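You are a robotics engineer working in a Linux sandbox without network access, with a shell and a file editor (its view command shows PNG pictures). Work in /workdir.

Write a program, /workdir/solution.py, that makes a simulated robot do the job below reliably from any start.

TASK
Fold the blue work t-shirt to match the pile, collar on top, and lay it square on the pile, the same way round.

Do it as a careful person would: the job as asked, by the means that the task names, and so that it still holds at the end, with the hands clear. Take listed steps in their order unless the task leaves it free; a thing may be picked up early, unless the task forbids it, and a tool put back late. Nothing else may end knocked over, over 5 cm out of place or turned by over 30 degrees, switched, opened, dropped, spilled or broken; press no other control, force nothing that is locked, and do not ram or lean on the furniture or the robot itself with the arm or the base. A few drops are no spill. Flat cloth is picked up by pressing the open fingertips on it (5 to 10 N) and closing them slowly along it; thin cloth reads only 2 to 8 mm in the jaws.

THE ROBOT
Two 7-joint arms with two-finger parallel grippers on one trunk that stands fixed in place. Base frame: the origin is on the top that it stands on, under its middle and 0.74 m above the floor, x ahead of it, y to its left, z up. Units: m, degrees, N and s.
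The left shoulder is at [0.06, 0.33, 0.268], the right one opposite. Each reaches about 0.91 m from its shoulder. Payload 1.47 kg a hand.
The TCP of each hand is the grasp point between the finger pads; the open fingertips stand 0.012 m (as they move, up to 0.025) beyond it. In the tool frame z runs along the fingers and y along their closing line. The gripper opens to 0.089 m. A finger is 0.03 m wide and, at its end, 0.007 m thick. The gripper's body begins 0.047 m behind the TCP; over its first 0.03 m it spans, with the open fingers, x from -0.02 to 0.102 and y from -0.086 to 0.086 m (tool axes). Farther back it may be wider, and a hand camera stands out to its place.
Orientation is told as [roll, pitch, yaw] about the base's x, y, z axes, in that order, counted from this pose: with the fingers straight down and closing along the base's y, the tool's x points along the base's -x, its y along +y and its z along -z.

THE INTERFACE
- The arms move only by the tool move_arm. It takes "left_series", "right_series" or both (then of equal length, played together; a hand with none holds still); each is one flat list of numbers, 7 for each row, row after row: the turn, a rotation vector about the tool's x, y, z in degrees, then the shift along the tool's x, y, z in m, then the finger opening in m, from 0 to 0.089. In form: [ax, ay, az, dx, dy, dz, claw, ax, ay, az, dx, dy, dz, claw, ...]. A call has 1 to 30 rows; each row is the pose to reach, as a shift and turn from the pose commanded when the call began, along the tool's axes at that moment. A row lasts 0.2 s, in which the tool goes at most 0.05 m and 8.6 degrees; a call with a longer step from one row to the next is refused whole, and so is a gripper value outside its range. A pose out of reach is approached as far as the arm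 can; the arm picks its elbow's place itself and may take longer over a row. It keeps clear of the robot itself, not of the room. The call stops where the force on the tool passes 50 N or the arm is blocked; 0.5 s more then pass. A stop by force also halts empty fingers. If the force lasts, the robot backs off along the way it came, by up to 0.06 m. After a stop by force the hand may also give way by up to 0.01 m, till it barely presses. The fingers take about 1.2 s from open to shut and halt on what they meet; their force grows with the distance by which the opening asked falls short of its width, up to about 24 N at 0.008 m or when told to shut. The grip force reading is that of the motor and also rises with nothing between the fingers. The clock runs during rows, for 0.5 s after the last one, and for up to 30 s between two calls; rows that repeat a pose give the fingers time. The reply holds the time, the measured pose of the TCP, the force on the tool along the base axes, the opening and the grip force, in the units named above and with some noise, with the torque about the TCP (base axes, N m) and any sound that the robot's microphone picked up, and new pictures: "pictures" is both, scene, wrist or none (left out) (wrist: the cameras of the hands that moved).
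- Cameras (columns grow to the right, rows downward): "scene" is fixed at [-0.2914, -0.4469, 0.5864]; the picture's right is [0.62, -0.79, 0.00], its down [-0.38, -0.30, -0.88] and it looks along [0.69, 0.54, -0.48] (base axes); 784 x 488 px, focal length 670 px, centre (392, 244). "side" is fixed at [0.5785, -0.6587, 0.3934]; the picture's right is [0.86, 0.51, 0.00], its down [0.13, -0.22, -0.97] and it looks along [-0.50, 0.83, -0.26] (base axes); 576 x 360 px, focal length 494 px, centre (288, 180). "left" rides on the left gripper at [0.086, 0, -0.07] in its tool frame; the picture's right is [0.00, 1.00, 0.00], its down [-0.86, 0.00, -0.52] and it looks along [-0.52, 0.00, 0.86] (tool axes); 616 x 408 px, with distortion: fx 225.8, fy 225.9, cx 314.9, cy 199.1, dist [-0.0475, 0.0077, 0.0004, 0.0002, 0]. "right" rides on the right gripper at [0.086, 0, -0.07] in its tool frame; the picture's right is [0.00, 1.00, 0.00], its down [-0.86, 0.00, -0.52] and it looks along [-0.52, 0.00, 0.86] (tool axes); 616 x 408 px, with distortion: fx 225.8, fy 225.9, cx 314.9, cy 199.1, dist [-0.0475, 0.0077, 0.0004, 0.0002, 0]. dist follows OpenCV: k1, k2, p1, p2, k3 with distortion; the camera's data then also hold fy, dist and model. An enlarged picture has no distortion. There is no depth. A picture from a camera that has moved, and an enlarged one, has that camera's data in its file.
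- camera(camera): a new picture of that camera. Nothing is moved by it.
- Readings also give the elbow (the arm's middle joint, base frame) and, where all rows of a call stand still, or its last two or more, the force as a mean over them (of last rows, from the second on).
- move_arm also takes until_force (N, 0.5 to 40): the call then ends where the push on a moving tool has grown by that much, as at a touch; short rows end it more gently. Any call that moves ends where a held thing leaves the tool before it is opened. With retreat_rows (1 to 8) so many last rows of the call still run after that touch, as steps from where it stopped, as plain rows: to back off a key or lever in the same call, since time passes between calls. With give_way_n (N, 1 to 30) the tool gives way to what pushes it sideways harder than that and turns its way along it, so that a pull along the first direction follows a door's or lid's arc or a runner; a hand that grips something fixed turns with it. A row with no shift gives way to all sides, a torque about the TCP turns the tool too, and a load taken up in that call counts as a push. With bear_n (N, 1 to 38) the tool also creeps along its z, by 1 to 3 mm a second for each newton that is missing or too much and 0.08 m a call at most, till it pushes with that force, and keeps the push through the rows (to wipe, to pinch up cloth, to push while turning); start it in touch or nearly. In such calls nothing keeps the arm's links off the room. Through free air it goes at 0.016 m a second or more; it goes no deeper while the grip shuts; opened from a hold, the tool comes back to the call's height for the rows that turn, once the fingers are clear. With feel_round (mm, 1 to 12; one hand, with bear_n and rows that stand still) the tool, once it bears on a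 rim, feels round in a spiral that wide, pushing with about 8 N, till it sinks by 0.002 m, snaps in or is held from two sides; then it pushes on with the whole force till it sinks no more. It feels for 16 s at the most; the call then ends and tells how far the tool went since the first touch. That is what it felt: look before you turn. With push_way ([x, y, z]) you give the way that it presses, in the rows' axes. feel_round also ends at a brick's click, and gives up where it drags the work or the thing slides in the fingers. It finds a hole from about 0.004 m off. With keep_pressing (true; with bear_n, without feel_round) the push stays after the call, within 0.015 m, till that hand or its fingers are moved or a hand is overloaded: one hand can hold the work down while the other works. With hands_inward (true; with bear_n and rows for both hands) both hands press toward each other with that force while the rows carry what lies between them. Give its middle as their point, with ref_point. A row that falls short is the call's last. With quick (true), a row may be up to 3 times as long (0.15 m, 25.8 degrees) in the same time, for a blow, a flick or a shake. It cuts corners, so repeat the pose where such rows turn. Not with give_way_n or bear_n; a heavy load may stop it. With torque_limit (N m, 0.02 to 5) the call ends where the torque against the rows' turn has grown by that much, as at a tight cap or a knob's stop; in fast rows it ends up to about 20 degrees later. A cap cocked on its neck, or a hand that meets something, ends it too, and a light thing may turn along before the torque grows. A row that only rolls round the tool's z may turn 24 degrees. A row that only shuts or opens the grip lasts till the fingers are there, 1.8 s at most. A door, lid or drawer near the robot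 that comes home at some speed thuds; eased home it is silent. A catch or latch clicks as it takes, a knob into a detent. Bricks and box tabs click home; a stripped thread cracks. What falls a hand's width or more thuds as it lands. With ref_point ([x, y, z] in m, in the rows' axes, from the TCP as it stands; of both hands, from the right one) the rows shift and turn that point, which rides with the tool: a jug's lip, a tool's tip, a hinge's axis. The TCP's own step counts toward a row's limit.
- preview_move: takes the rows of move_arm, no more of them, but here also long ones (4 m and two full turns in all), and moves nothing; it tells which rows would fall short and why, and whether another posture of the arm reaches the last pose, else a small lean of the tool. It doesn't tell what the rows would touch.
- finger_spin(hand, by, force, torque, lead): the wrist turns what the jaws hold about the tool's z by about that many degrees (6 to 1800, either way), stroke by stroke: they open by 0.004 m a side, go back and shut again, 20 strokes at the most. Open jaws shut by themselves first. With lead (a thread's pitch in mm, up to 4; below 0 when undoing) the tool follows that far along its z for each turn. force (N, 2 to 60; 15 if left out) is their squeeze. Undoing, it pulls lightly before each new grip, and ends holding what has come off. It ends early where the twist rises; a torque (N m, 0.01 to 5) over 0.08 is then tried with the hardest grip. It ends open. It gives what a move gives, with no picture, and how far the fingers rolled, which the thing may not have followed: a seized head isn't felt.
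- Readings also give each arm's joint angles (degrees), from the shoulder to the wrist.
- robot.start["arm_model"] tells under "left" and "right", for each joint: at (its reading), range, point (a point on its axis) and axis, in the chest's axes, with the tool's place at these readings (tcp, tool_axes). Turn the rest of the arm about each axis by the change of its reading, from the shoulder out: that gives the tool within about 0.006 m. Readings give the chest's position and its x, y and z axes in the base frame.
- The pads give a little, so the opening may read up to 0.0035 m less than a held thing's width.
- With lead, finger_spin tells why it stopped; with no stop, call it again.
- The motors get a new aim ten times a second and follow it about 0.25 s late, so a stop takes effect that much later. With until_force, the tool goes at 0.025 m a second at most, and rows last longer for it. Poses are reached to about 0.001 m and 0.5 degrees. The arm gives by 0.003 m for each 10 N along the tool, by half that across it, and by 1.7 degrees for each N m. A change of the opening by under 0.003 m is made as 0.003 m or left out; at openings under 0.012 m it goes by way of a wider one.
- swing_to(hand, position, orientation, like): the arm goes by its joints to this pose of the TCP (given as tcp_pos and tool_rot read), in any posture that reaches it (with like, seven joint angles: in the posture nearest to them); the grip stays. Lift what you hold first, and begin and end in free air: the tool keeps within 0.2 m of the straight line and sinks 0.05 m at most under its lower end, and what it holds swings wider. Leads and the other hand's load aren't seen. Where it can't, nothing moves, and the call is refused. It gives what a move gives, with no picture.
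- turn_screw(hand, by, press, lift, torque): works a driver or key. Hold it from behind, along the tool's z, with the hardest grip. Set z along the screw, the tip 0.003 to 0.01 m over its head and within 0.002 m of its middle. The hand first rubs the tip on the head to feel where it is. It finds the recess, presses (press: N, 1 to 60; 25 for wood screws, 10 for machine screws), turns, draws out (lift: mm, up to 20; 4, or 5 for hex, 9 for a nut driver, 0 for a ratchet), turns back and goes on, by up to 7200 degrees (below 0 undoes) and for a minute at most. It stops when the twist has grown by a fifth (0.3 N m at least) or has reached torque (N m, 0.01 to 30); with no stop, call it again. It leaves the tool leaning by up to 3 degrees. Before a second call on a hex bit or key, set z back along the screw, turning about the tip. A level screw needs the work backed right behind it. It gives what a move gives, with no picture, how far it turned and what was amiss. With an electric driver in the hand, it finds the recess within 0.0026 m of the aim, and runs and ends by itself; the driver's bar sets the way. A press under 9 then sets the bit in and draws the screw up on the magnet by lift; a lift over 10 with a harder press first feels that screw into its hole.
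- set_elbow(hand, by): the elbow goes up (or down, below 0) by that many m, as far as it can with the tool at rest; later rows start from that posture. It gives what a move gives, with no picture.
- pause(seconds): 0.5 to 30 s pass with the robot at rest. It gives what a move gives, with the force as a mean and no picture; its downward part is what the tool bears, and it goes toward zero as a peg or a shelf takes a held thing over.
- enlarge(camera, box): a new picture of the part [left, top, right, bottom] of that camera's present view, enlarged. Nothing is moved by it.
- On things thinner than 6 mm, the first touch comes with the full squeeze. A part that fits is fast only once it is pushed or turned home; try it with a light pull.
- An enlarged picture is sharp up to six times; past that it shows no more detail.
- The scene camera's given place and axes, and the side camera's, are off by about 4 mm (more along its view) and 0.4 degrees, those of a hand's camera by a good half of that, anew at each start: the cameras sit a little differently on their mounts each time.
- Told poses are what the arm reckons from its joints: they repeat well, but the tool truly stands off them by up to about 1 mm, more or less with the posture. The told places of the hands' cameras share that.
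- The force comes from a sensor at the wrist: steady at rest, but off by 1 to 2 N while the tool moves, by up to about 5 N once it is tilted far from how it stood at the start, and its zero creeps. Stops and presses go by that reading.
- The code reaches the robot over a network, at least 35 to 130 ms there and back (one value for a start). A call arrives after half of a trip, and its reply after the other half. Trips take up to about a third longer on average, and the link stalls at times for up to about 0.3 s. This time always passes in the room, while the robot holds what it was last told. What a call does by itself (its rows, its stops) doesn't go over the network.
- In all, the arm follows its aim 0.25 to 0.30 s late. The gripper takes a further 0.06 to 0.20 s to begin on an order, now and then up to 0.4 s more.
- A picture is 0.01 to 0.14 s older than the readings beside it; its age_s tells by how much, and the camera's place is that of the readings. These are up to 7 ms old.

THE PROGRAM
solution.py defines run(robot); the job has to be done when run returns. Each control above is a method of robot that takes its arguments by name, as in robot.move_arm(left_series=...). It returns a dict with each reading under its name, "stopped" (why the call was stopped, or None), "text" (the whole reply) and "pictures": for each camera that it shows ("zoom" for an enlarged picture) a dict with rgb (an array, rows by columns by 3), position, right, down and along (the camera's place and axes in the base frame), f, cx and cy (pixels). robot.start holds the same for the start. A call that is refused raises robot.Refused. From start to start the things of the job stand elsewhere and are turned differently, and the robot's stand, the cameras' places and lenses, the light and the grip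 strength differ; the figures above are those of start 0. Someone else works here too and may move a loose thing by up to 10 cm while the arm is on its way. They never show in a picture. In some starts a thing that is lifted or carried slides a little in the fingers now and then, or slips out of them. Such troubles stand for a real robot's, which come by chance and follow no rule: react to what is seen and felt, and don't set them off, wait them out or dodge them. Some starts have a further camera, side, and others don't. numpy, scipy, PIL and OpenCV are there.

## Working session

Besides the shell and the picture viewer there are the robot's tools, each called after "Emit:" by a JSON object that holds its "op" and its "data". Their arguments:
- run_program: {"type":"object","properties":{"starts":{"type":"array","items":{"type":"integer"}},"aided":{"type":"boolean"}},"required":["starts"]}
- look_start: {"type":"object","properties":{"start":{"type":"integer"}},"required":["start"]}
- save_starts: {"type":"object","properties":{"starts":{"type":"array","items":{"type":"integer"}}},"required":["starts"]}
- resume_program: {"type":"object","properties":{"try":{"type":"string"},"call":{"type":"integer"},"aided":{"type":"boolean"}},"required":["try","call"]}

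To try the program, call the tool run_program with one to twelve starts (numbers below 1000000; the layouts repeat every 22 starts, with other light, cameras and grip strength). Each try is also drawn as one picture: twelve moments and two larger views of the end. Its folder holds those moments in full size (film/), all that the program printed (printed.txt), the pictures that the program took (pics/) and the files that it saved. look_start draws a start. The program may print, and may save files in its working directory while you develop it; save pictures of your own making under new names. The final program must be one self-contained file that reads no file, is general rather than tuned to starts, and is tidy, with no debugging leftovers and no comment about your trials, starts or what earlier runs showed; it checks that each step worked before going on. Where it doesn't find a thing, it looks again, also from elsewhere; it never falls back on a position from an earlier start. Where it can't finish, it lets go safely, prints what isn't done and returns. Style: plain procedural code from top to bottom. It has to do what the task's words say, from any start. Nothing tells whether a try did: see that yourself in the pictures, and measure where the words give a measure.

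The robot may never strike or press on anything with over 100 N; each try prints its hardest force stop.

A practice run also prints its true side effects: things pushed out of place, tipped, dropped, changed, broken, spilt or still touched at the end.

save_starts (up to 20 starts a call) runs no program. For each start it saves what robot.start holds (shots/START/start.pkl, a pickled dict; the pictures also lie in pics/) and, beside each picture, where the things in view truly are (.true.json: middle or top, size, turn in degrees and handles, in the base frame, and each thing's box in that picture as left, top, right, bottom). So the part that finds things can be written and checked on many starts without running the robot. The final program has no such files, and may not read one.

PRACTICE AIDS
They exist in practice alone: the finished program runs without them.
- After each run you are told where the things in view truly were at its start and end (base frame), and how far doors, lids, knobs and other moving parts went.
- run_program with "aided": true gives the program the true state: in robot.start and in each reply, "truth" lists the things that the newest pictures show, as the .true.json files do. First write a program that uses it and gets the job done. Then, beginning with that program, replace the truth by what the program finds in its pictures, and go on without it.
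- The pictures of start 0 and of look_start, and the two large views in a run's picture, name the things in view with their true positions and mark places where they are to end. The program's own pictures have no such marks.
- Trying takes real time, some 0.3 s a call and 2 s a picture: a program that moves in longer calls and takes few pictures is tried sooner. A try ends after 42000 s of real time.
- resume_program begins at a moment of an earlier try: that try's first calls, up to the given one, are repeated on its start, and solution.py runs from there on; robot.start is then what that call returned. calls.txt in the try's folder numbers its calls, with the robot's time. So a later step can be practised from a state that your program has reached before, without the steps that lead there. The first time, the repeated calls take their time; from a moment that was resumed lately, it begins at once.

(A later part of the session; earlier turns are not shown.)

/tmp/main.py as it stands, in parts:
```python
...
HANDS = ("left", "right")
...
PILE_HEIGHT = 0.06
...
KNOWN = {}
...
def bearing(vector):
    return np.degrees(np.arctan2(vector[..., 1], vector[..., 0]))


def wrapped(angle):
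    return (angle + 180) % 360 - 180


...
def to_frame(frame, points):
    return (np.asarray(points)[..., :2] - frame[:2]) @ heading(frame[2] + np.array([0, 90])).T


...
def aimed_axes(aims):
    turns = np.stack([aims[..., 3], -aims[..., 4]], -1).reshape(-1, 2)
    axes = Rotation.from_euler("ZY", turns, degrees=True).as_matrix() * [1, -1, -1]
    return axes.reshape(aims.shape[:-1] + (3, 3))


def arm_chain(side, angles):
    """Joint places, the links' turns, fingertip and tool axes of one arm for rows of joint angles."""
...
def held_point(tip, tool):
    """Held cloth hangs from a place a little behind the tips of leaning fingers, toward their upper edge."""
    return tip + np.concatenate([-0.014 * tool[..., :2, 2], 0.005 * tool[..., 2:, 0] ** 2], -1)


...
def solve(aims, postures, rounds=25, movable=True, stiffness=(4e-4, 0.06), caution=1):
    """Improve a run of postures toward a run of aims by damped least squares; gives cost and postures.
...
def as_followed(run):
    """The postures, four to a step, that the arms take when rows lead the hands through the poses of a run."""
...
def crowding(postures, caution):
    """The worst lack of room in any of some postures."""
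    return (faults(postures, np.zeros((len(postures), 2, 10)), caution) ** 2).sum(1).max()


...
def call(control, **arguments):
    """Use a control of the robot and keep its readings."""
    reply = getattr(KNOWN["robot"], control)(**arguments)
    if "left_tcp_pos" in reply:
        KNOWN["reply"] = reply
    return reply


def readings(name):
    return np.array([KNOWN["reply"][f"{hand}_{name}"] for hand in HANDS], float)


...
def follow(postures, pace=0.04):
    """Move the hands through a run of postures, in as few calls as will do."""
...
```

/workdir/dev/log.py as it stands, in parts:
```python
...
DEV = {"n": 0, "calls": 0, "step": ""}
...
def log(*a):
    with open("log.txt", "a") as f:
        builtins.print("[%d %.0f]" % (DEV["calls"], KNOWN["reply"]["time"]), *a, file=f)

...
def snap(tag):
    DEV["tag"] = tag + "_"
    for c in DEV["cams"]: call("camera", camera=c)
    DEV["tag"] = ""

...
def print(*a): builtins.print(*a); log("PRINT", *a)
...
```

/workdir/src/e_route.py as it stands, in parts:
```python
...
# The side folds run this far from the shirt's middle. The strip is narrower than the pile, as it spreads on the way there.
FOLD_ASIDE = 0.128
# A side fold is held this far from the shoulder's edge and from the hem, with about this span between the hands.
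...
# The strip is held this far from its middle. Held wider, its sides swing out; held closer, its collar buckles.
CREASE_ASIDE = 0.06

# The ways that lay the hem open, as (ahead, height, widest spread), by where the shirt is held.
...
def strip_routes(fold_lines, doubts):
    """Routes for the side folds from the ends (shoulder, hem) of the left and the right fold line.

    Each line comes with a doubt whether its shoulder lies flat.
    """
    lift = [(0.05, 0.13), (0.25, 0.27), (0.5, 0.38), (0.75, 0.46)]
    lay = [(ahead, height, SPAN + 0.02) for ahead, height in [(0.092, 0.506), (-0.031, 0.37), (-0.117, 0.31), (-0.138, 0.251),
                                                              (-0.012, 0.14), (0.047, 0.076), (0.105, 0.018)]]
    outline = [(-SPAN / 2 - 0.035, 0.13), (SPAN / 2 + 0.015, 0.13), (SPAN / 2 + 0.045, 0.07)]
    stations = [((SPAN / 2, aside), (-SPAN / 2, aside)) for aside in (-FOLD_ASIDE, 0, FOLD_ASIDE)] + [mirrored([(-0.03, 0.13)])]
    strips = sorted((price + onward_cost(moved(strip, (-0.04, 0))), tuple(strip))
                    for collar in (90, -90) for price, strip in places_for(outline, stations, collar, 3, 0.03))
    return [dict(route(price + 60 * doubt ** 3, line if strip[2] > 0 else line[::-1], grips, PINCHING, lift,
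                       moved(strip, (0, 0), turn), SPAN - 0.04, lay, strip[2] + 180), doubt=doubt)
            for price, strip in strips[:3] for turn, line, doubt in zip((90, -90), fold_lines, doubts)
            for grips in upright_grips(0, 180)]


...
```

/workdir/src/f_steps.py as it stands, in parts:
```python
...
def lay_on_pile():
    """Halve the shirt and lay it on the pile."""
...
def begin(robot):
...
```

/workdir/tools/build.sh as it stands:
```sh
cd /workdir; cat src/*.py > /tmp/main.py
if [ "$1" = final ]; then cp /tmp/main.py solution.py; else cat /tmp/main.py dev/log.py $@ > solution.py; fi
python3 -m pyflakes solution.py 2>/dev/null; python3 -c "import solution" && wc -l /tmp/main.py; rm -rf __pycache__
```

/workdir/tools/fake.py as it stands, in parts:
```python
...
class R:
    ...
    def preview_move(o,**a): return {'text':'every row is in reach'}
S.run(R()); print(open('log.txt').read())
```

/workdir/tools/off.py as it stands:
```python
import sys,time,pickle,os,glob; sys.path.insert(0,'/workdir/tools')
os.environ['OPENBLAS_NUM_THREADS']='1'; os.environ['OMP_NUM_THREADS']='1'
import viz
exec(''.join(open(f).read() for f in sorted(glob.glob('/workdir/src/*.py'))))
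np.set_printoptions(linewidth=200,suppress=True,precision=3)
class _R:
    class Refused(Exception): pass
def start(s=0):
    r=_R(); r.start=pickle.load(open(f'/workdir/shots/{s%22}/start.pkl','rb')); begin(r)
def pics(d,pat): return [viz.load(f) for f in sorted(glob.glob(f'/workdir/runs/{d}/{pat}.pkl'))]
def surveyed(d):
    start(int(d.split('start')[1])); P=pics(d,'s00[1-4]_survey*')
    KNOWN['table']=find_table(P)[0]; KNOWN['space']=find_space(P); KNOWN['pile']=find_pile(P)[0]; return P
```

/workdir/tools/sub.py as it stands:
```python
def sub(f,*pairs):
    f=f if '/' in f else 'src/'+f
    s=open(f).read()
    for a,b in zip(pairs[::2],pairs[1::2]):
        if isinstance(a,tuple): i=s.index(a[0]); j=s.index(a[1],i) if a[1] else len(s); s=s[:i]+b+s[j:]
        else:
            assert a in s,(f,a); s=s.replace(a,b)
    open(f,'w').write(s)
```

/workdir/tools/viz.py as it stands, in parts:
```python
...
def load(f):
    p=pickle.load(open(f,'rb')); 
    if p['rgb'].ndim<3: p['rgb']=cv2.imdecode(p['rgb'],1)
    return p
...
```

View /workdir/view/a.jpg

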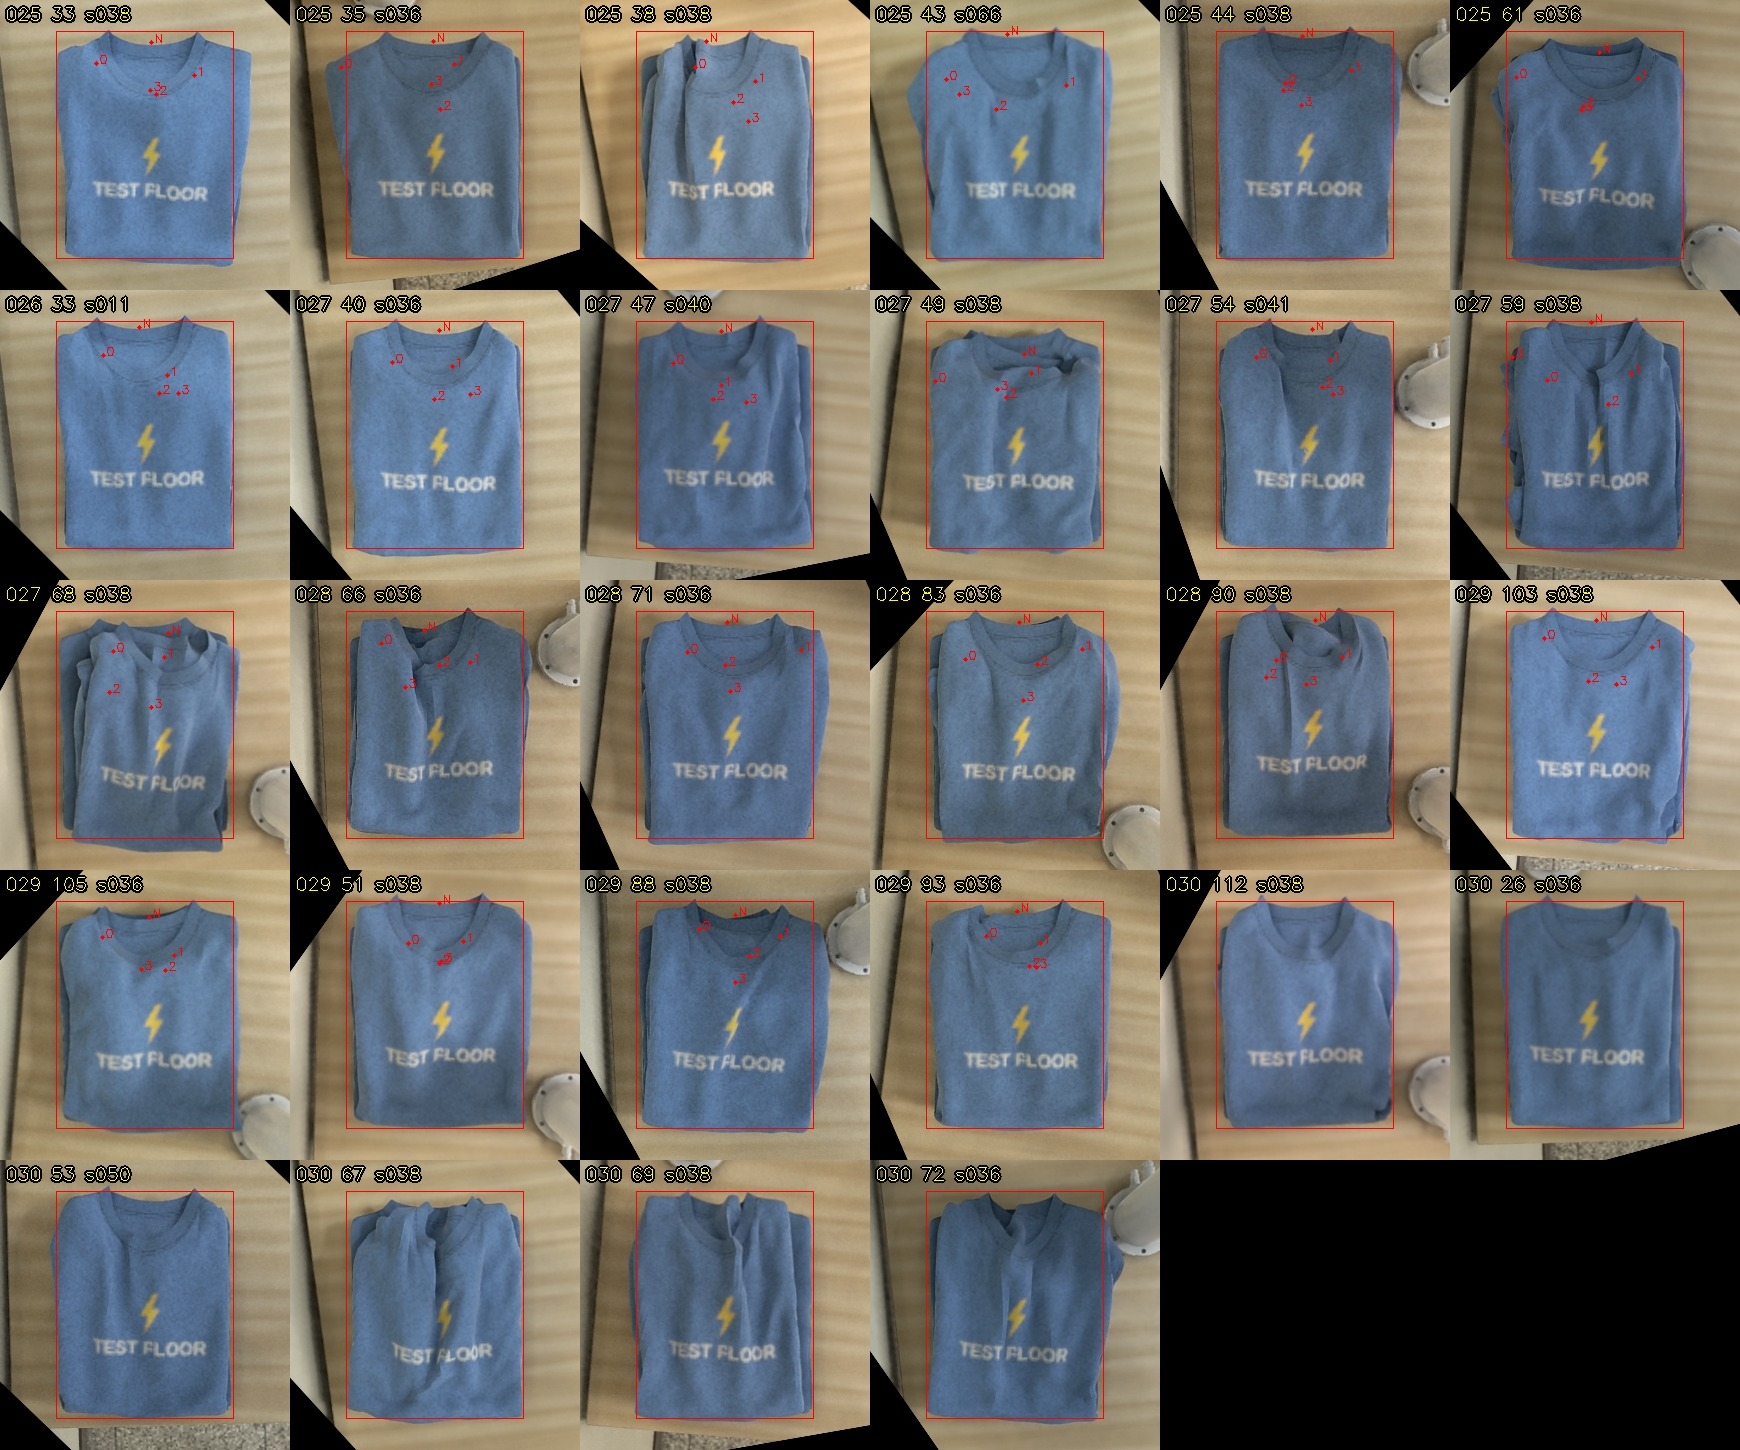

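```bash
cd /workdir && sed -n 94,110p runs/030_start69/calls.txt | cut -c1-400; awk '/== lay_on_pile/{f=1} f' runs/030_start69/log.txt | cut -c1-220; cat tools/p4plan.py; cat tools/resume.py; cat dev/x_resume.py | cut -c1-200; cat tools/lat.py
```

```text
94 282.6 s camera
95 284.8 s move_arm
96 289.6 s move_arm
97 291.5 s move_arm
98 297.3 s move_arm
99 302.1 s move_arm
100 302.4 s camera
101 302.6 s camera
102 306.0 s move_arm
103 306.1 s camera
104 306.3 s camera
105 310.3 s move_arm
106 311.7 s move_arm
107 313.0 s move_arm
108 317.8 s move_arm
109 320.5 s swing_to
110 324.1 s swing_to
[80 226] == lay_on_pile () wall 1492
[81 230]  at [0.38  0.241 0.525] [ 0.383 -0.24   0.526] err [0.001 0.002] dq [1. 5.] w [88.7 88.7] F [1. 0.]
[84 239]  at [0.381 0.24  0.525] [ 0.367 -0.253  0.49 ] err [0.001 0.   ] dq [1. 1.] w [88.7 88.7] F [1. 0.]
[85 239]   find_print [   0.435   -0.247 -175.177]
[88 241]   find_print [   0.321    0.162 -110.849]
[88 241]  plans 3 41.1s [11, 27, 28, 34] price 0 4.823319278006835 [ 0.51  -0.176  0.521 -0.305]
[91 282]  at [0.304 0.282 0.131] [0.411 0.248 0.135] err [0.001 0.003] dq [4. 3.] w [88.7 88.7] F [1. 1.]
[92 282]   !! preview_move every row is in reach 
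[92 282]   shortfall 0.0
[95 285]  at [0.299 0.284 0.012] [0.408 0.247 0.011] err [0.    0.001] dq [7. 2.] w [69.9 69.9] F [1. 1.]
[96 290]  pinched [0.302 0.283 0.006] [0.406 0.249 0.009] [7.6 6.8]
[97 292]  at [0.31  0.281 0.198] [0.419 0.245 0.197] err [0.004 0.006] dq [5. 1.] w [6.5 6.5] F [1. 1.]
[98 297]  at [ 0.189 -0.22   0.417] [ 0.196 -0.321  0.418] err [0.001 0.001] dq [19.  2.] w [6.1 6.5] F [1. 0.]
[99 302]  taut 0.109 -> 0.129 lean [28.  8.] w [6.1 6.5] dF [0.8 1.7]
[102 306]  at [ 0.329 -0.201  0.272] [ 0.338 -0.317  0.273] err [0.001 0.001] dq [1. 1.] w [6.1 6.5] F [1. 1.]
[105 310]  at [ 0.509 -0.18   0.088] [ 0.519 -0.301  0.089] err [0.002 0.002] dq [0. 1.] w [6.5 6.5] F [0. 1.]
[107 313]  at [ 0.511 -0.183  0.187] [ 0.522 -0.302  0.187] err [0.001 0.001] dq [1. 1.] w [35.2 35.2] F [1. 0.]
[107 313]    -> lay_on_pile None
[107 313] == check_pile () wall 2036
[108 318]  at [0.38  0.24  0.526] [ 0.38  -0.241  0.525] err [0.001 0.001] dq [0. 1.] w [88.7 88.7] F [1. 0.]
[111 327]  at [0.381 0.24  0.525] [ 0.367 -0.253  0.49 ] err [0.    0.001] dq [1. 1.] w [88.7 88.7] F [1. 1.]
[120 327]   find_print [   0.438   -0.25  -178.26 ]
[120 327]    -> check_pile None
[120 327] END wall 2052
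exec(open('tools/replan.py').read())
def show(p,detail=True):
  run=np.concatenate([p[k] for k in p['aims']]); aims=np.concatenate(list(p['aims'].values()))
  F=faults(run,aims,1)**2; top=sorted([(F[:,j].sum(),NAMES[j],F[:,j].argmax()) for j in range(F.shape[1])])[::-1][:7]
  print(' cost',round(p['cost']),realinfo(run),' '.join('%s@%d:%.1f'%(n,k,v) for v,n,k in top if v>.3))
  if detail:
    for i in (0,1):
      _,_,tp,T=arm_chain(i,run[:,i]); I=lambda a:' '.join('%3d'%x for x in np.round(a))
      o=heading(bearing(aims[:,i,:2]-aims[:,1-i,:2])); print('   out  ',I(np.degrees(np.arctan2(-(T[:,:2,2]*o).sum(1),-T[:,2,2]))),'\n   twist',I(wrapped(bearing(T[:,:2,1])-bearing(aimed_axes(aims[:,i])[:,:2,1]))),'\n   roll ',I(np.degrees(np.arcsin(T[:,2,1]))),'\n   err  ',I(1000*np.linalg.norm(held_point(tp,T)-aims[:,i,:3],axis=1)))
      print('   z.way',I(100*T[:,:2,2]@heading(p['hem'])))
    print(run[[2,-2]].round().reshape(2,14))
if sys.argv[0].endswith('p4plan.py'):
 for s in sys.argv[2:]:
  P=replan(s.replace('/','_start'),'lay_on_pile'); print(s,KNOWN['pile'],[round(q['cost']) for q in P])
  for p in P[:int(sys.argv[1])]: show(p)
# writes dev/x_resume.py with the known state of some tries at the start of a step: resume.py STEP 025/33 ...
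import sys,re,pickle,base64,zlib,numpy as np
step=sys.argv[1]; S={}
for s in sys.argv[2:]:
    d='runs/'+s.replace('/','_start'); n=re.search(r'\[(\d+) \d+\] == '+step,open(d+'/log.txt').read()).group(1)
    k,sp,_=pickle.load(open(f'{d}/known_{n}.pk','rb')); L=open(d+'/log.txt').read(); t=tuple(map(float,re.findall(r'-?\d+\.?\d*',re.findall(r'  at ([^\n]*?) err',L[:L.index('== '+step)])[-1])))
    S[t]=(k,np.int16(np.round(np.float64(sp[::4,::4])*2000))); print(d,'call',n,t)
open('dev/x_resume.py','w').write('''
import base64, zlib
STATES = pickle.loads(zlib.decompress(base64.b64decode(%r)))
def experiment(robot):
    k, sp = STATES[min(STATES, key=lambda t: np.abs(np.reshape(t, (2, 3)) - [robot.start[h + "_tcp_pos"] for h in HANDS])[:, :2].sum())]
    KNOWN.update(k, robot=robot, reply=robot.start, plan=None, space=ndimage.map_coordinates(sp / 2000., np.indices(GRID.shape[:2]) / 4, order=1, mode="nearest"))
    DEV["cams"] = ["scene", "side"]
    try: _call("camera", camera="side")
    except Exception: DEV["cams"] = ["scene"]
    steps = ["open_hem", "lay_flat", "fold_sides", "lay_on_pile", "check_pile"]
    try:
        for s in steps[steps.index(%r):]: globals()[s]()
    except Setback as e:
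        print(e); stand_back(); withdraw()
'''%(base64.b64encode(zlib.compress(pickle.dumps(S))),step))

import base64, zlib
STATES = pickle.loads(zlib.decompress(base64.b64decode(b'eJzMnQWUFMnWrTOzcXcY3J3BXQp3GRwGbbRx18FdGm9scG3c3Qp3d3d3t86M+L+IKpi5944A3W+tR6ymLDX22fvsk1kR1S/UxOJRDP2vd0DatKVcs+81LDI8d/lSrn2uXs/G+XUq5drGQ8d
def experiment(robot):
    k, sp = STATES[min(STATES, key=lambda t: np.abs(np.reshape(t, (2, 3)) - [robot.start[h + "_tcp_pos"] for h in HANDS])[:, :2].sum())]
    KNOWN.update(k, robot=robot, reply=robot.start, plan=None, space=ndimage.map_coordinates(sp / 2000., np.indices(GRID.shape[:2]) / 4, order=1, mode="nearest"))
    DEV["cams"] = ["scene", "side"]
    try: _call("camera", camera="side")
    except Exception: DEV["cams"] = ["scene"]
    steps = ["open_hem", "lay_flat", "fold_sides", "lay_on_pile", "check_pile"]
    try:
        for s in steps[steps.index('lay_on_pile'):]: globals()[s]()
    except Setback as e:
        print(e); stand_back(); withdraw()
# sideways places in P4 (mm, + = near side): hands at hang and at the end, height difference, neck and centre
exec(open('/workdir/tools/off.py').read())
num=lambda s:np.array(re.findall(r'-?\d+\.?\d*',s),float)
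for d in sorted(sum([glob.glob('runs/'+a) for a in sys.argv[1].split(',')],[])):
    L=open(d+'/log.txt').read()
    if '== check_pile' not in L: continue
    L=L[L.rindex('== lay_on_pile'):L.index('== check_pile')]; fs=sorted(glob.glob(d+'/s*check_pile*'))
    p=pickle.load(open(fs[0],'rb')); F=p['known']['pile']; t=[t for t in p['truth'] if t['name'].startswith('blue')][0]
    a,b=L.split(' taut '); hang=num(re.findall(r'  at ([^\n]*?) err',a)[-1]).reshape(2,3); A=[num(x).reshape(2,3) for x in re.findall(r'  at ([^\n]*?) err',b)]
    o=np.argsort(-to_frame(F,hang)[:,1]); g=lambda h:np.int32(1000*np.c_[to_frame(F,h),h[:,2]][o]).ravel()
    print(d[5:].replace('start',''),'lean',num(re.search(r'lean (\[.*?\])',b).group(1))[o],'hang',g(hang),'z27',g(A[0]),'end',g(A[-2]),'N',np.int32(1000*to_frame(F,t['neck'])),'C',np.int32(1000*to_frame(F,t['centre'])))
```

```bash
cd /workdir && cat tools/replan.py; (timeout 560 python3 tools/p4plan.py 1 030/69 030/26 030/53 > /tmp/a.txt 2>&1 &  timeout 560 python3 tools/p4plan.py 1 030/67 030/72 030/112 > /tmp/b.txt 2>&1; wait); cat /tmp/a.txt /tmp/b.txt
```

```text
# redo the planning of one step offline from a run's pictures: replan(run, step) -> plans
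__name__='x'
exec(open('/workdir/tools/plantest.py').read())
class Got(Exception): pass
def restore(d,step):
    start(int(d.split('start')[1])); n=re.search(r'\[(\d+) \d+\] == '+step,open(f'runs/{d}/log.txt').read()).group(1)
    k,sp,_=pickle.load(open(f'runs/{d}/known_{n}.pk','rb')); KNOWN.update(k,space=np.float64(sp))
def replan(d,step):
    global overview,approach,measure_pile
    restore(d,step); fs=sorted(glob.glob(f'runs/{d}/s*_{step}_*T.pkl')); f,g=[(f,g) for f,g in zip(fs,fs[1:]) if 'leftT' in f and 'rightT' in g][0]
    overview=lambda look:[viz.load(f),viz.load(g)]; measure_pile=lambda:0
    def approach(plans,cloth): raise Got(plans)
    try: globals()[step]()
    except Got as e: return e.args[0]
def nearest(q):
    for i in (0,1):
        b=balls_of(i,q[None,i])[0]; D=np.linalg.norm(b[4:,None]-STAND_BALLS[:,:3],axis=-1)-RADII[4:,None]-STAND_BALLS[:,3]; a,c=np.unravel_index(D.argmin(),D.shape)
        E=np.linalg.norm(b[11:,None]-b[:5],axis=-1)-RADII[11:,None]-RADII[:5]; e,f=np.unravel_index(E.argmin(),E.shape)
        print('   ',HANDS[i],q[i].round(),'ball',a+4,b[a+4],'stand',STAND_BALLS[c],'%.3f'%D.min(),'self',e+11,f,'%.3f'%E.min())
030/69 [   0.364   -0.253 -175.311] [11, 15, 27, 31]
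 cost 11 dq 3 hard 0.0 0.049 0.048 body 0.058 arms 0.014 Llean@2:1.4 Rlevel@11:0.6 Rlean@2:0.4 Lreg@11:0.4 Llean@2:0.4
   out     5   2  -1   6  12  11  13  17  21  29  26  24  20  19  17  16  15  15  15  17 
   twist   0   0   0   1   0   0   0  -1   1   0   0   0   0   0   0   0   0   0   0   0 
   roll    0   0   0  -3   3   6   2  -1   1  -1   0   0  -1  -1   0   0   0   0   0   4 
   err     4   0   0   2   0   1   0   0   0   0   0   0   0   0   0   0   0   0   0   1
   z.way   8   3  -2   6  21  21  15   9   9  -2   0  -1  -1  -1  -1   0   0   0   0   6
   out    18  18  21  28  21  19  14  10  10   6   5   5  10  11  10   9   7   5   2   3 
   twist   0   0   0  -1  -1   1   1   0   1   0   0   0   0   0   0   0   0   0   0   0 
   roll   -2   0   0 -11 -16  -7   2   5   1   5   5   9   4   1   0   0   0  -1  -3  -9 
   err     1   0   0   1   1   1   0   1   1   0   0   0   0   0   0   0   0   0   0   1
   z.way -27 -29 -32 -35 -17 -17 -17 -15  -5  -8  -8 -16  -7  -2  -1  -1   0   1   6  15
[[  1. -19.  14. 173.  10.  26. 166.  40.  64.  23.  55.  -1.  70.  72.]
 [ 22.  43.  32.  85. -17.  46. 150.   5.   6.  -3. 132.   4.  39.  84.]]
030/26 [  0.368  -0.258 177.931] [11, 16, 28, 35]
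 cost 11 dq 2 hard 0.0 0.036 0.060 body 0.062 arms 0.014 Llean@2:1.4 Rlevel@18:0.8 Rlean@2:0.5 Rlean@11:0.4 Llean@2:0.3
   out     5   2  -1   4   7   6   9  14  18  25  23  20  17  17  16  15  15  15  16  18 
   twist   0   0   0   1   1   1   0  -1   1   0   0   0   0   0   0   0   0   0   0   0 
   roll    0   0   0  -4   4   4   1  -1   1  -1   0   0  -1   0   0   0   0   0   0   4 
   err     4   0   0   2   1   1   0   0   0   0   0   0   0   0   0   0   0   0   0   1
   z.way   8   3  -2   4  14  13  11   8   8  -1   0   0  -1  -1   0   0   0   0   1   6
   out    18  18  21  29  21  19  14   9   8   2   0  -2   4   8   8   9   9   9   8  10 
   twist   0   0   0  -2  -1   1   1   0   1   0   0   0   0   0   0   0   0   0   0  -1 
   roll   -2   0   0 -11 -16  -6   2   5   1   4   4   8   4   1   0   0   0  -2  -9 -15 
   err     1   0   0   2   1   1   0   1   0   0   0   0   0   0   0   0   0   0   1   2
   z.way -28 -30 -34 -40 -22 -20 -18 -14  -5  -7  -7 -14  -8  -2  -1  -1   0   4  16  25
[[  2. -18.  10. 173.   7.  26. 166.  41.  65.  23.  53.  -1.  71.  72.]
 [ 27.  48.  28.  75. -12.  50. 140.   3.   2.  -5. 138.  15.  31.  78.]]
030/53 [   0.64    -0.332 -136.34 ] [13, 16, 16, 18]
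 cost 13 dq 4 hard 0.0 0.098 0.224 body 0.047 arms 0.018 Rlean@1:1.3 Rreg@10:0.8 Llean@2:0.4 Llean@2:0.4
   out    36  34  34  35  34  38  41  45  51  60  57  55  48  43  42  42  43  44  44  48 
   twist   0   0   0   0  -1   0   0   0   0   0   0  -1   0   0   0   0   0   0   0   0 
   roll    3   0   0   1   8   8   5   4   3   0   0   1   1   0  -1   0   0   0  -1  -2 
   err     1   0   0   1   1   0   0   0   0   0   0   0   0   0   0   0   0   0   0   1
   z.way  44  44  44  44  33  27  23  16   8   0   0  -2  -1   1   1   1   0   0   1   2
   out    17  11   8  26  25  17  11   3  -6 -13 -13  -9  -6  -6  -6  -6  -8 -10 -11 -13 
   twist   1   0   0   0   1   0   0   0   0   0   0   0   0   0   0   0   0   0   1   1 
   roll    6   0   0   3   7   9   9   7   4   0   0   0   1   0   0  -1  -1  -2  -6  -9 
   err     5   0   0   1   1   1   0   0   0   0   0   0   0   0   0   0   0   0   1   2
   z.way -29 -15 -11 -38 -39 -30 -22 -13  -5   0   1   0  -1   0   1   1   2   4  11  16
[[ 94.  29.  -7. 116. -44.  47. 127.  73.  -2. -41. 156.   4.  33.  23.]
 [ 28.  57.  14.  72. -11.   8.  -5.  27.  60. -41.  60.  36.  60.  37.]]
030/67 [   0.599   -0.425 -142.671] [15, 16, 27, 27]
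 cost 15 dq 3 hard 0.0 0.085 0.067 body 0.026 arms 0.015 Llean@9:0.6 Rlean@2:0.5 Rlean@2:0.5 Rreg@2:0.4 Rlevel@13:0.4
   out    49  49  48  52  50  49  46  48  53  75  70  67  58  51  48  48  47  47  47  49 
   twist  -1   0   0   1   2   1   1   1   0  -5  -1  -1   0   0   0   0   0   0   0   0 
   roll   -2   0   0   5   3   7  10   9   2   1   1   1   0   0  -1   0   0   0  -1   0 
   err     1   0   0   1   1   2   2   4   2   1   0   0   0   0   0   0   0   0   0   2
   z.way -75 -75 -75 -79 -77 -72 -61 -45 -23  -9  -3  -3  -1   1   1   1   1   1   1   0
   out    -7  -8  -8  -6   5   1  -5  -7  -9 -15 -17 -17 -16  -3   0   0  -1  -3  -4  -8 
   twist   0   0   0   2   3   2   1   2   0  -1   0  -1   0   0   0   0   0   0   0   0 
   roll   -1   0   0   0   8  11   7   4   0  -4  -5  -6   0  -6  -1   0   0   0   1   3 
   err     3   0   0   1   1   2   2   3   2   1   0   0   0   0   0   0   0   0   0   1
   z.way -12 -13 -15 -11  10   9   2   0  -4  -8  -8 -10   0 -11  -1   0   0   1   2   6
[[  25.   34.    3.  112.   44.   69. -147.  -44.  -52.   95.  144.   63.   65.  -32.]
 [  44.   70.    1.   47.   18.   17.  -24.   -7.   52.    7.   60.   -9.   65. -127.]]
030/72 [  0.194  -0.579 173.531] [17, 19, 20, 21]
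 cost 17 dq 9 hard 0.0 0.067 0.166 body 0.025 arms 0.016 Rreg@2:0.7 Llevel@6:0.7 Ltwist@6:0.5 Rreg@2:0.3
   out    39  39  40  37  33  33  44  51  50  47  47  45  42  41  42  44  48  52  56  58 
   twist   0   0   0   1   1   1   6   1   0  -3  -1  -2  -1   0   0   0   0   0   2   0 
   roll   -3   0   0  -6 -17 -20 -27 -11  -2   4   4   6   1   0   0   0   0  -1  -4  -3 
   err     0   0   0   1   2   1   4   1   0   0   0   0   0   0   0   0   0   0   0   2
   z.way -62 -63 -64 -59 -45 -30 -15 -23 -16  -9  -6 -10  -2   0   1   0   1   2   7   3
   out    -2  -3  -4 -13  -4   7   5   2   4  10   9  13  14   9   4   1  -2  -4  -5  -1 
   twist   1   0   0   0   0   1   0  -1   0  -1   0   0   0   0   0   0   0   0   0   0 
   roll   -1   0   0  -8 -10  -5   0  -2  -2  -3  -2  -3  -3  -1  -1  -1  -1  -1  -1   6 
   err     2   0   0   1   3   1   0   0   0   0   0   0   0   0   0   0   0   0   0   3
   z.way  -3  -6  -8 -24 -11   6   6  -1  -2  -5  -4  -6  -5  -1  -1  -1  -1  -1  -2  10
[[  33.   75.   20.   35.    7.  102. -137.  -45.  -59.   90.  151.   73.   68.  -11.]
 [  61.   80.   25.   35.   19.   18.  -58.   -4.    2.  -44.  137.   -4.   39. -128.]]
030/112 [ 0.225  0.576 -5.271] [50, 62, 62, 67]
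 cost 50 dq 2 hard 0.0 0.036 0.283 body 0.018 arms 0.016 Rlevel@18:11.7 Rtwist@18:6.2 Rtwist@18:5.8 Llevel@18:2.7 Rlean@18:1.7 Rtip@18:1.3 Rlean@9:1.2
   out     0   3   5   1  -7  -7  -4  -3  -3  -5  -6  -5   4  16  18  18  18  17  17  18 
   twist   0   0   0   0   0   0   0   0   0   0   0   0   0   0   0  -2  -2  -2  -1  -8 
   roll   -3   0   0  -1  -4  -3   1   2   0   0  -1  -1   1   5  10  12  14  15  15  26 
   err     1   0   0   0   0   0   1   1   1   2   0   0   0   0   0   0   1   1   2   8
   z.way   0   5   9   3 -13 -13  -4   0  -2  -1  -1  -2   1   8  16  21  23  26  26  46
   out    57  52  50  54  57  56  53  54  60  84  76  73  57  46  40  40  43  48  50  50 
   twist  -1   0   0  -1  -1  -1  -1   0   0  -4  -1  -1   0   0   1   4  10  15  19  22 
   roll   -2   0   0   3   1   4   8   8   3  -3   0   0   0  -1  -2 -20 -33 -39 -41 -42 
   err     1   0   0   1   1   0   1   1   1   3   0   0   0   0   0   1   2   2   5  19
   z.way -83 -78 -77 -81 -83 -75 -63 -45 -23  -6  -2  -2   0   2   4  31  52  61  65  68
[[  40.   22.  -11.  123.   11.   40. -160.   44.   31.   31.  125.  -91.   61.  144.]
 [   3.  -10.  -80.  139.  -25.   65. -154.   62.   93.   80.   35.  -30.   40.  -17.]]
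```

```bash
cd /workdir && python3 - <<'E'
exec(open('tools/sub.py').read())
sub('e_route.py',"FOLD_ASIDE = 0.128","FOLD_ASIDE = 0.134","CREASE_ASIDE = 0.06\n","CREASE_ASIDE = 0.072\n",
"[(0.092, 0.506), (-0.031, 0.37), (-0.117, 0.31), (-0.138, 0.251),","[(0.08, 0.512), (-0.037, 0.382), (-0.123, 0.322), (-0.144, 0.263),",
"(-0.012, 0.14), (0.047, 0.076), (0.105, 0.018)]","(-0.012, 0.146), (0.053, 0.076), (0.111, 0.018)]")
open('dev/x_cup.py','w').write('''

_lay_down = lay_down
def lay_down(plan, pace=0.04):
    if DEV["step"] != "lay_on_pile": return _lay_down(plan, pace)
    base = np.concatenate([plan["aims"][leg] for leg in ("apart", "apart", "lay", "away")])
    line = base[:, 0, :3] - base[:, 1, :3]; across = line[0] / np.linalg.norm(line[0])
    want = np.linalg.norm(np.subtract(*[held_point(*arm_chain(i, plan["lay"][:1, i])[2:])[0] for i in (0, 1)]))
    base[:, :, :3] -= (line @ across - want)[:, None, None] * [across / 2, -across / 2]
    signs = -np.sign(to_frame(KNOWN["pile"], base[0])[:, 1]); cams = DEV["cams"]
    def look(tag, cs):
        DEV["cams"] = cs; snap(tag); DEV["cams"] = []
    DEV["cams"] = []
    CUPS = [0, 22, -22, 22, 0, 22]
    for n, cup in enumerate(CUPS):
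        aims = base.copy(); aims[:, :, 3] += cup * np.outer(np.interp(aims[:, :, 2].min(1) - PILE_HEIGHT, (.1, .27), (0, 1)), signs)
        guess = np.concatenate([[readings("joint angles")] * 2, plan["lay"], plan["away"]])
        cost, run = solve(aims, guess, 25, np.arange(len(aims))[:, None] > 0)
        clash = crowding(as_followed(run), 0)
        log(" CUP", n, cup, "cost %.0f clash %.1f" % (cost, clash), "twist", [round(wrapped(bearing(arm_chain(i, run[2:3, i])[3][0, :2, 1]) - bearing(aimed_axes(base[2, i])[:2, 1])) * signs[i]) for i in (0, 1)])
        if clash > 1: continue
        follow(run[1:2], .02); call("pause", seconds=.7); look("c%dhang" % n, list(HANDS) + cams)
        follow(run[2:7], pace); look("c%dlaid" % n, list(HANDS))
        if n == len(CUPS) - 1: plan.update(lay=run[7:-1], away=run[-1:])
        else: follow(run[1:6][::-1], .035)
    DEV["cams"] = cams
    _lay_down(plan, pace)
''')
E
bash tools/build.sh dev/x_cup.py; cat > /tmp/t.py <<'E'
import sys; sys.argv=['x','3']
src=open('/workdir/tools/fake.py').read().replace("S.run(R());","")
src=src[:src.rindex("print(open")]
exec(src)
import glob,re
d='/workdir/runs/030_start69'
def experiment(robot):
    S.begin(robot); k,sp,_=pickle.load(open(d+'/known_80.pk','rb')); S.KNOWN.update(k,space=np.float64(sp))
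    S.measure_pile=lambda:0; P=[viz.load(f) for f in sorted(glob.glob(d+'/s0[23][90]_lay_on_pile*T.pkl'))]
    S.overview=lambda look:P; S.hand_pictures=lambda *a:P
    S.lay_on_pile()
S.experiment=experiment; S.run(R()); print(open('log.txt').read())
E
timeout 550 python3 /tmp/t.py 2>&1 | cut -c1-200 | tail -40
```

```text
1113 /tmp/main.py
[0 0] == lay_on_pile () wall 0
[0 0]   find_print [   0.321    0.162 -110.849]
[0 0]  plans 3 38.4s [10, 15, 21, 22] price 0 4.6887761423302265 [ 0.509 -0.164  0.521 -0.318]
[1 0]  at [0.38  0.24  0.525] [ 0.38  -0.24   0.526] err [0. 0.] dq [0. 1.] w [89. 89.] F [0. 0.]
[4 0]  at [0.292 0.287 0.131] [0.422 0.242 0.133] err [0. 0.] dq [0. 0.] w [89. 89.] F [0. 0.]
[5 0]   shortfall 0.0
[6 0]  at [0.288 0.288 0.012] [0.421 0.242 0.012] err [0. 0.] dq [0. 0.] w [70. 70.] F [0. 0.]
[7 0]  pinched [0.288 0.288 0.012] [0.421 0.242 0.012] [7. 7.]
[8 0]  at [0.308 0.284 0.203] [0.44  0.24  0.204] err [0. 0.] dq [0. 0.] w [7. 7.] F [0. 0.]
[9 0]  at [ 0.187 -0.207  0.418] [ 0.196 -0.332  0.419] err [0. 0.] dq [2. 1.] w [7. 7.] F [0. 0.]
[10 0]  taut 0.134 -> 0.154 lean [27.  9.] w [7. 7.] dF [0. 0.]
[12 0]  CUP 0 0 cost 5 clash 0.0 twist [0, 0]
[13 0]  at [ 0.186 -0.198  0.418] [ 0.197 -0.341  0.419] err [0. 0.] dq [0. 0.] w [7. 7.] F [0. 0.]
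[19 0]  at [ 0.437 -0.176  0.163] [ 0.449 -0.32   0.164] err [0. 0.] dq [1. 0.] w [7. 7.] F [0. 0.]
[22 0]  at [ 0.186 -0.198  0.418] [ 0.197 -0.341  0.419] err [0. 0.] dq [2. 0.] w [7. 7.] F [0. 0.]
[22 0]  CUP 1 22 cost 16 clash 0.0 twist [17, 22]
[23 0]  at [ 0.189 -0.201  0.417] [ 0.197 -0.343  0.419] err [0. 0.] dq [0. 0.] w [7. 7.] F [0. 0.]
[29 0]  at [ 0.438 -0.177  0.163] [ 0.449 -0.32   0.164] err [0. 0.] dq [2. 0.] w [7. 7.] F [0. 0.]
[32 0]  at [ 0.189 -0.201  0.417] [ 0.197 -0.343  0.419] err [0. 0.] dq [3. 0.] w [7. 7.] F [0. 0.]
[32 0]  CUP 2 -22 cost 42 clash 0.0 twist [-22, -18]
[33 0]  at [ 0.185 -0.199  0.418] [ 0.197 -0.345  0.419] err [0. 0.] dq [1. 3.] w [7. 7.] F [0. 0.]
[39 0]  at [ 0.437 -0.175  0.163] [ 0.449 -0.32   0.164] err [0. 0.] dq [0. 6.] w [7. 7.] F [0. 0.]
[42 0]  at [ 0.185 -0.199  0.418] [ 0.197 -0.345  0.419] err [0. 0.] dq [1. 3.] w [7. 7.] F [0. 0.]
[42 0]  CUP 3 22 cost 45 clash 0.0 twist [18, 22]
[43 0]  at [ 0.189 -0.2    0.417] [ 0.197 -0.344  0.419] err [0. 0.] dq [0. 0.] w [7. 7.] F [0. 0.]
[49 0]  at [ 0.438 -0.177  0.163] [ 0.449 -0.32   0.164] err [0. 0.] dq [2. 0.] w [7. 7.] F [0. 0.]
[52 0]  at [ 0.189 -0.2    0.417] [ 0.197 -0.344  0.419] err [0. 0.] dq [4. 0.] w [7. 7.] F [0. 0.]
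[52 0]  CUP 4 0 cost 12 clash 0.0 twist [0, 0]
[53 0]  at [ 0.187 -0.2    0.417] [ 0.197 -0.342  0.419] err [0. 0.] dq [0. 0.] w [7. 7.] F [0. 0.]
[59 0]  at [ 0.437 -0.177  0.163] [ 0.449 -0.32   0.164] err [0. 0.] dq [1. 0.] w [7. 7.] F [0. 0.]
[62 0]  at [ 0.187 -0.2    0.417] [ 0.197 -0.342  0.419] err [0. 0.] dq [3. 1.] w [7. 7.] F [0. 0.]
[62 0]  CUP 5 22 cost 16 clash 0.0 twist [20, 22]
[63 0]  at [ 0.189 -0.2    0.417] [ 0.197 -0.343  0.419] err [0. 0.] dq [0. 0.] w [7. 7.] F [0. 0.]
[69 0]  at [ 0.438 -0.178  0.163] [ 0.449 -0.32   0.164] err [0. 0.] dq [2. 0.] w [7. 7.] F [0. 0.]
[72 0]  at [ 0.509 -0.17   0.088] [ 0.518 -0.315  0.089] err [0. 0.] dq [2. 0.] w [7. 7.] F [0. 0.]
[74 0]  at [ 0.511 -0.171  0.187] [ 0.522 -0.314  0.187] err [0. 0.] dq [2. 0.] w [35. 35.] F [0. 0.]
[74 0]    -> lay_on_pile None
[74 0] END wall 42
```

Emit:
{"op": "run_program", "data": {"starts": [74,36,42,34,41,76], "aided": true}}

```text
start 74: the program ran to its end; ended at 378 s after 174 calls; force stops 0; side effects: none; picture: runs/031_start74/film.png
truly, at the start (base frame, m): blue work t-shirt middle [0.283, 0.324, 0.018], its own corners (two of the hem, then the upper outer ends) [[0.195, 0.105, 0.002], [0.36, 0.537, 0.002], [0.333, 0.622, 0.02], [0.182, 0.035, 0.015]], the middle of its top edge [0.196, 0.368, 0.018], 31% lying open; folded work t-shirt middle [0.351, -0.26, 0.049], turned 98.0 degrees; folded work t-shirt middle [0.342, -0.261, 0.029], turned 99.0 degrees; folded work t-shirt middle [0.337, -0.27, 0.009], turned 96.0 degrees
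truly, at the end (base frame, m): blue work t-shirt middle [0.37, -0.275, 0.074], its own corners (two of the hem, then the upper outer ends) [[0.248, -0.403, 0.079], [0.257, -0.266, 0.064], [0.296, -0.229, 0.082], [0.304, -0.304, 0.075]], the middle of its top edge [0.185, -0.294, 0.061], 29% lying open
Not done: the shirt does not lie square on the pile; it hangs over by 0.029 m, and its print is 0.001 m and 2 degrees off.

start 36: the program ran to its end; ended at 382 s after 174 calls; force stops 0; side effects: none; picture: runs/031_start36/film.png
truly, at the start (base frame, m): blue work t-shirt middle [0.303, 0.267, 0.019], its own corners (two of the hem, then the upper outer ends) [[0.358, 0.037, 0.002], [0.239, 0.482, 0.002], [0.175, 0.544, 0.02], [0.387, -0.026, 0.011]], the middle of its top edge [0.208, 0.256, 0.018], 29% lying open; folded work t-shirt middle [0.367, -0.236, 0.049], turned 88.0 degrees; folded work t-shirt middle [0.356, -0.23, 0.029], turned 89.0 degrees; folded work t-shirt middle [0.351, -0.233, 0.009], turned 87.0 degrees
truly, at the end (base frame, m): blue work t-shirt middle [0.385, -0.248, 0.075], its own corners (two of the hem, then the upper outer ends) [[0.236, -0.364, 0.068], [0.278, -0.216, 0.073], [0.292, -0.213, 0.083], [0.315, -0.253, 0.08]], the middle of its top edge [0.202, -0.226, 0.061], 29% lying open

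start 42: the program ran to its end; ended at 391 s after 176 calls; force stops 0; side effects: none; picture: runs/031_start42/film.png
truly, at the start (base frame, m): blue work t-shirt middle [0.349, 0.254, 0.019], its own corners (two of the hem, then the upper outer ends) [[0.436, 0.036, 0.002], [0.262, 0.463, 0.002], [0.183, 0.512, 0.012], [0.463, -0.03, 0.015]], the middle of its top edge [0.255, 0.235, 0.01], 30% lying open; folded work t-shirt middle [0.355, -0.235, 0.049], turned 99.0 degrees; folded work t-shirt middle [0.346, -0.234, 0.029], turned 100.0 degrees; folded work t-shirt middle [0.341, -0.244, 0.009], turned 98.0 degrees
truly, at the end (base frame, m): blue work t-shirt middle [0.372, -0.242, 0.074], its own corners (two of the hem, then the upper outer ends) [[0.235, -0.359, 0.064], [0.211, -0.199, 0.064], [0.309, -0.216, 0.077], [0.292, -0.271, 0.069]], the middle of its top edge [0.187, -0.254, 0.061], 28% lying open

start 34: the program ran to its end; ended at 415 s after 179 calls; force stops 0; side effects: none; picture: runs/031_start34/film.png
truly, at the start (base frame, m): blue work t-shirt middle [0.26, 0.023, 0.019], its own corners (two of the hem, then the upper outer ends) [[0.441, -0.123, 0.002], [0.079, 0.161, 0.002], [-0.006, 0.16, 0.012], [0.504, -0.163, 0.016]], the middle of its top edge [0.177, -0.057, 0.005], 30% lying open
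truly, at the end (base frame, m): blue work t-shirt middle [0.551, -0.406, 0.069], its own corners (two of the hem, then the upper outer ends) [[0.48, -0.578, 0.068], [0.4, -0.455, 0.064], [0.472, -0.455, 0.065], [0.515, -0.463, 0.067]], the middle of its top edge [0.414, -0.514, 0.06], 30% lying open

start 41: the program ran to its end; ended at 413 s after 181 calls; force stops 0; side effects: none; picture: runs/031_start41/film.png
truly, at the start (base frame, m): blue work t-shirt middle [0.299, 0.019, 0.019], its own corners (two of the hem, then the upper outer ends) [[0.481, -0.129, 0.002], [0.118, 0.157, 0.002], [0.023, 0.153, 0.015], [0.543, -0.165, 0.017]], the middle of its top edge [0.226, -0.053, 0.008], 30% lying open
truly, at the end (base frame, m): blue work t-shirt middle [0.576, -0.393, 0.075], its own corners (two of the hem, then the upper outer ends) [[0.551, -0.565, 0.061], [0.428, -0.469, 0.073], [0.548, -0.438, 0.091], [0.557, -0.455, 0.075]], the middle of its top edge [0.462, -0.53, 0.06], 28% lying open

start 76: the program ran to its end; ended at 414 s after 179 calls; force stops 0; side effects: none; picture: runs/031_start76/film.png
truly, at the start (base frame, m): blue work t-shirt middle [0.273, -0.003, 0.02], its own corners (two of the hem, then the upper outer ends) [[0.187, -0.225, 0.002], [0.351, 0.211, 0.002], [0.321, 0.3, 0.016], [0.175, -0.293, 0.017]], the middle of its top edge [0.24, 0.03, 0.058], 28% lying open
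truly, at the end (base frame, m): blue work t-shirt middle [0.163, -0.563, 0.071], its own corners (two of the hem, then the upper outer ends) [[0.01, -0.615, 0.064], [0.024, -0.472, 0.075], [0.073, -0.537, 0.073], [0.083, -0.573, 0.069]], the middle of its top edge [-0.018, -0.57, 0.061], 30% lying open
```

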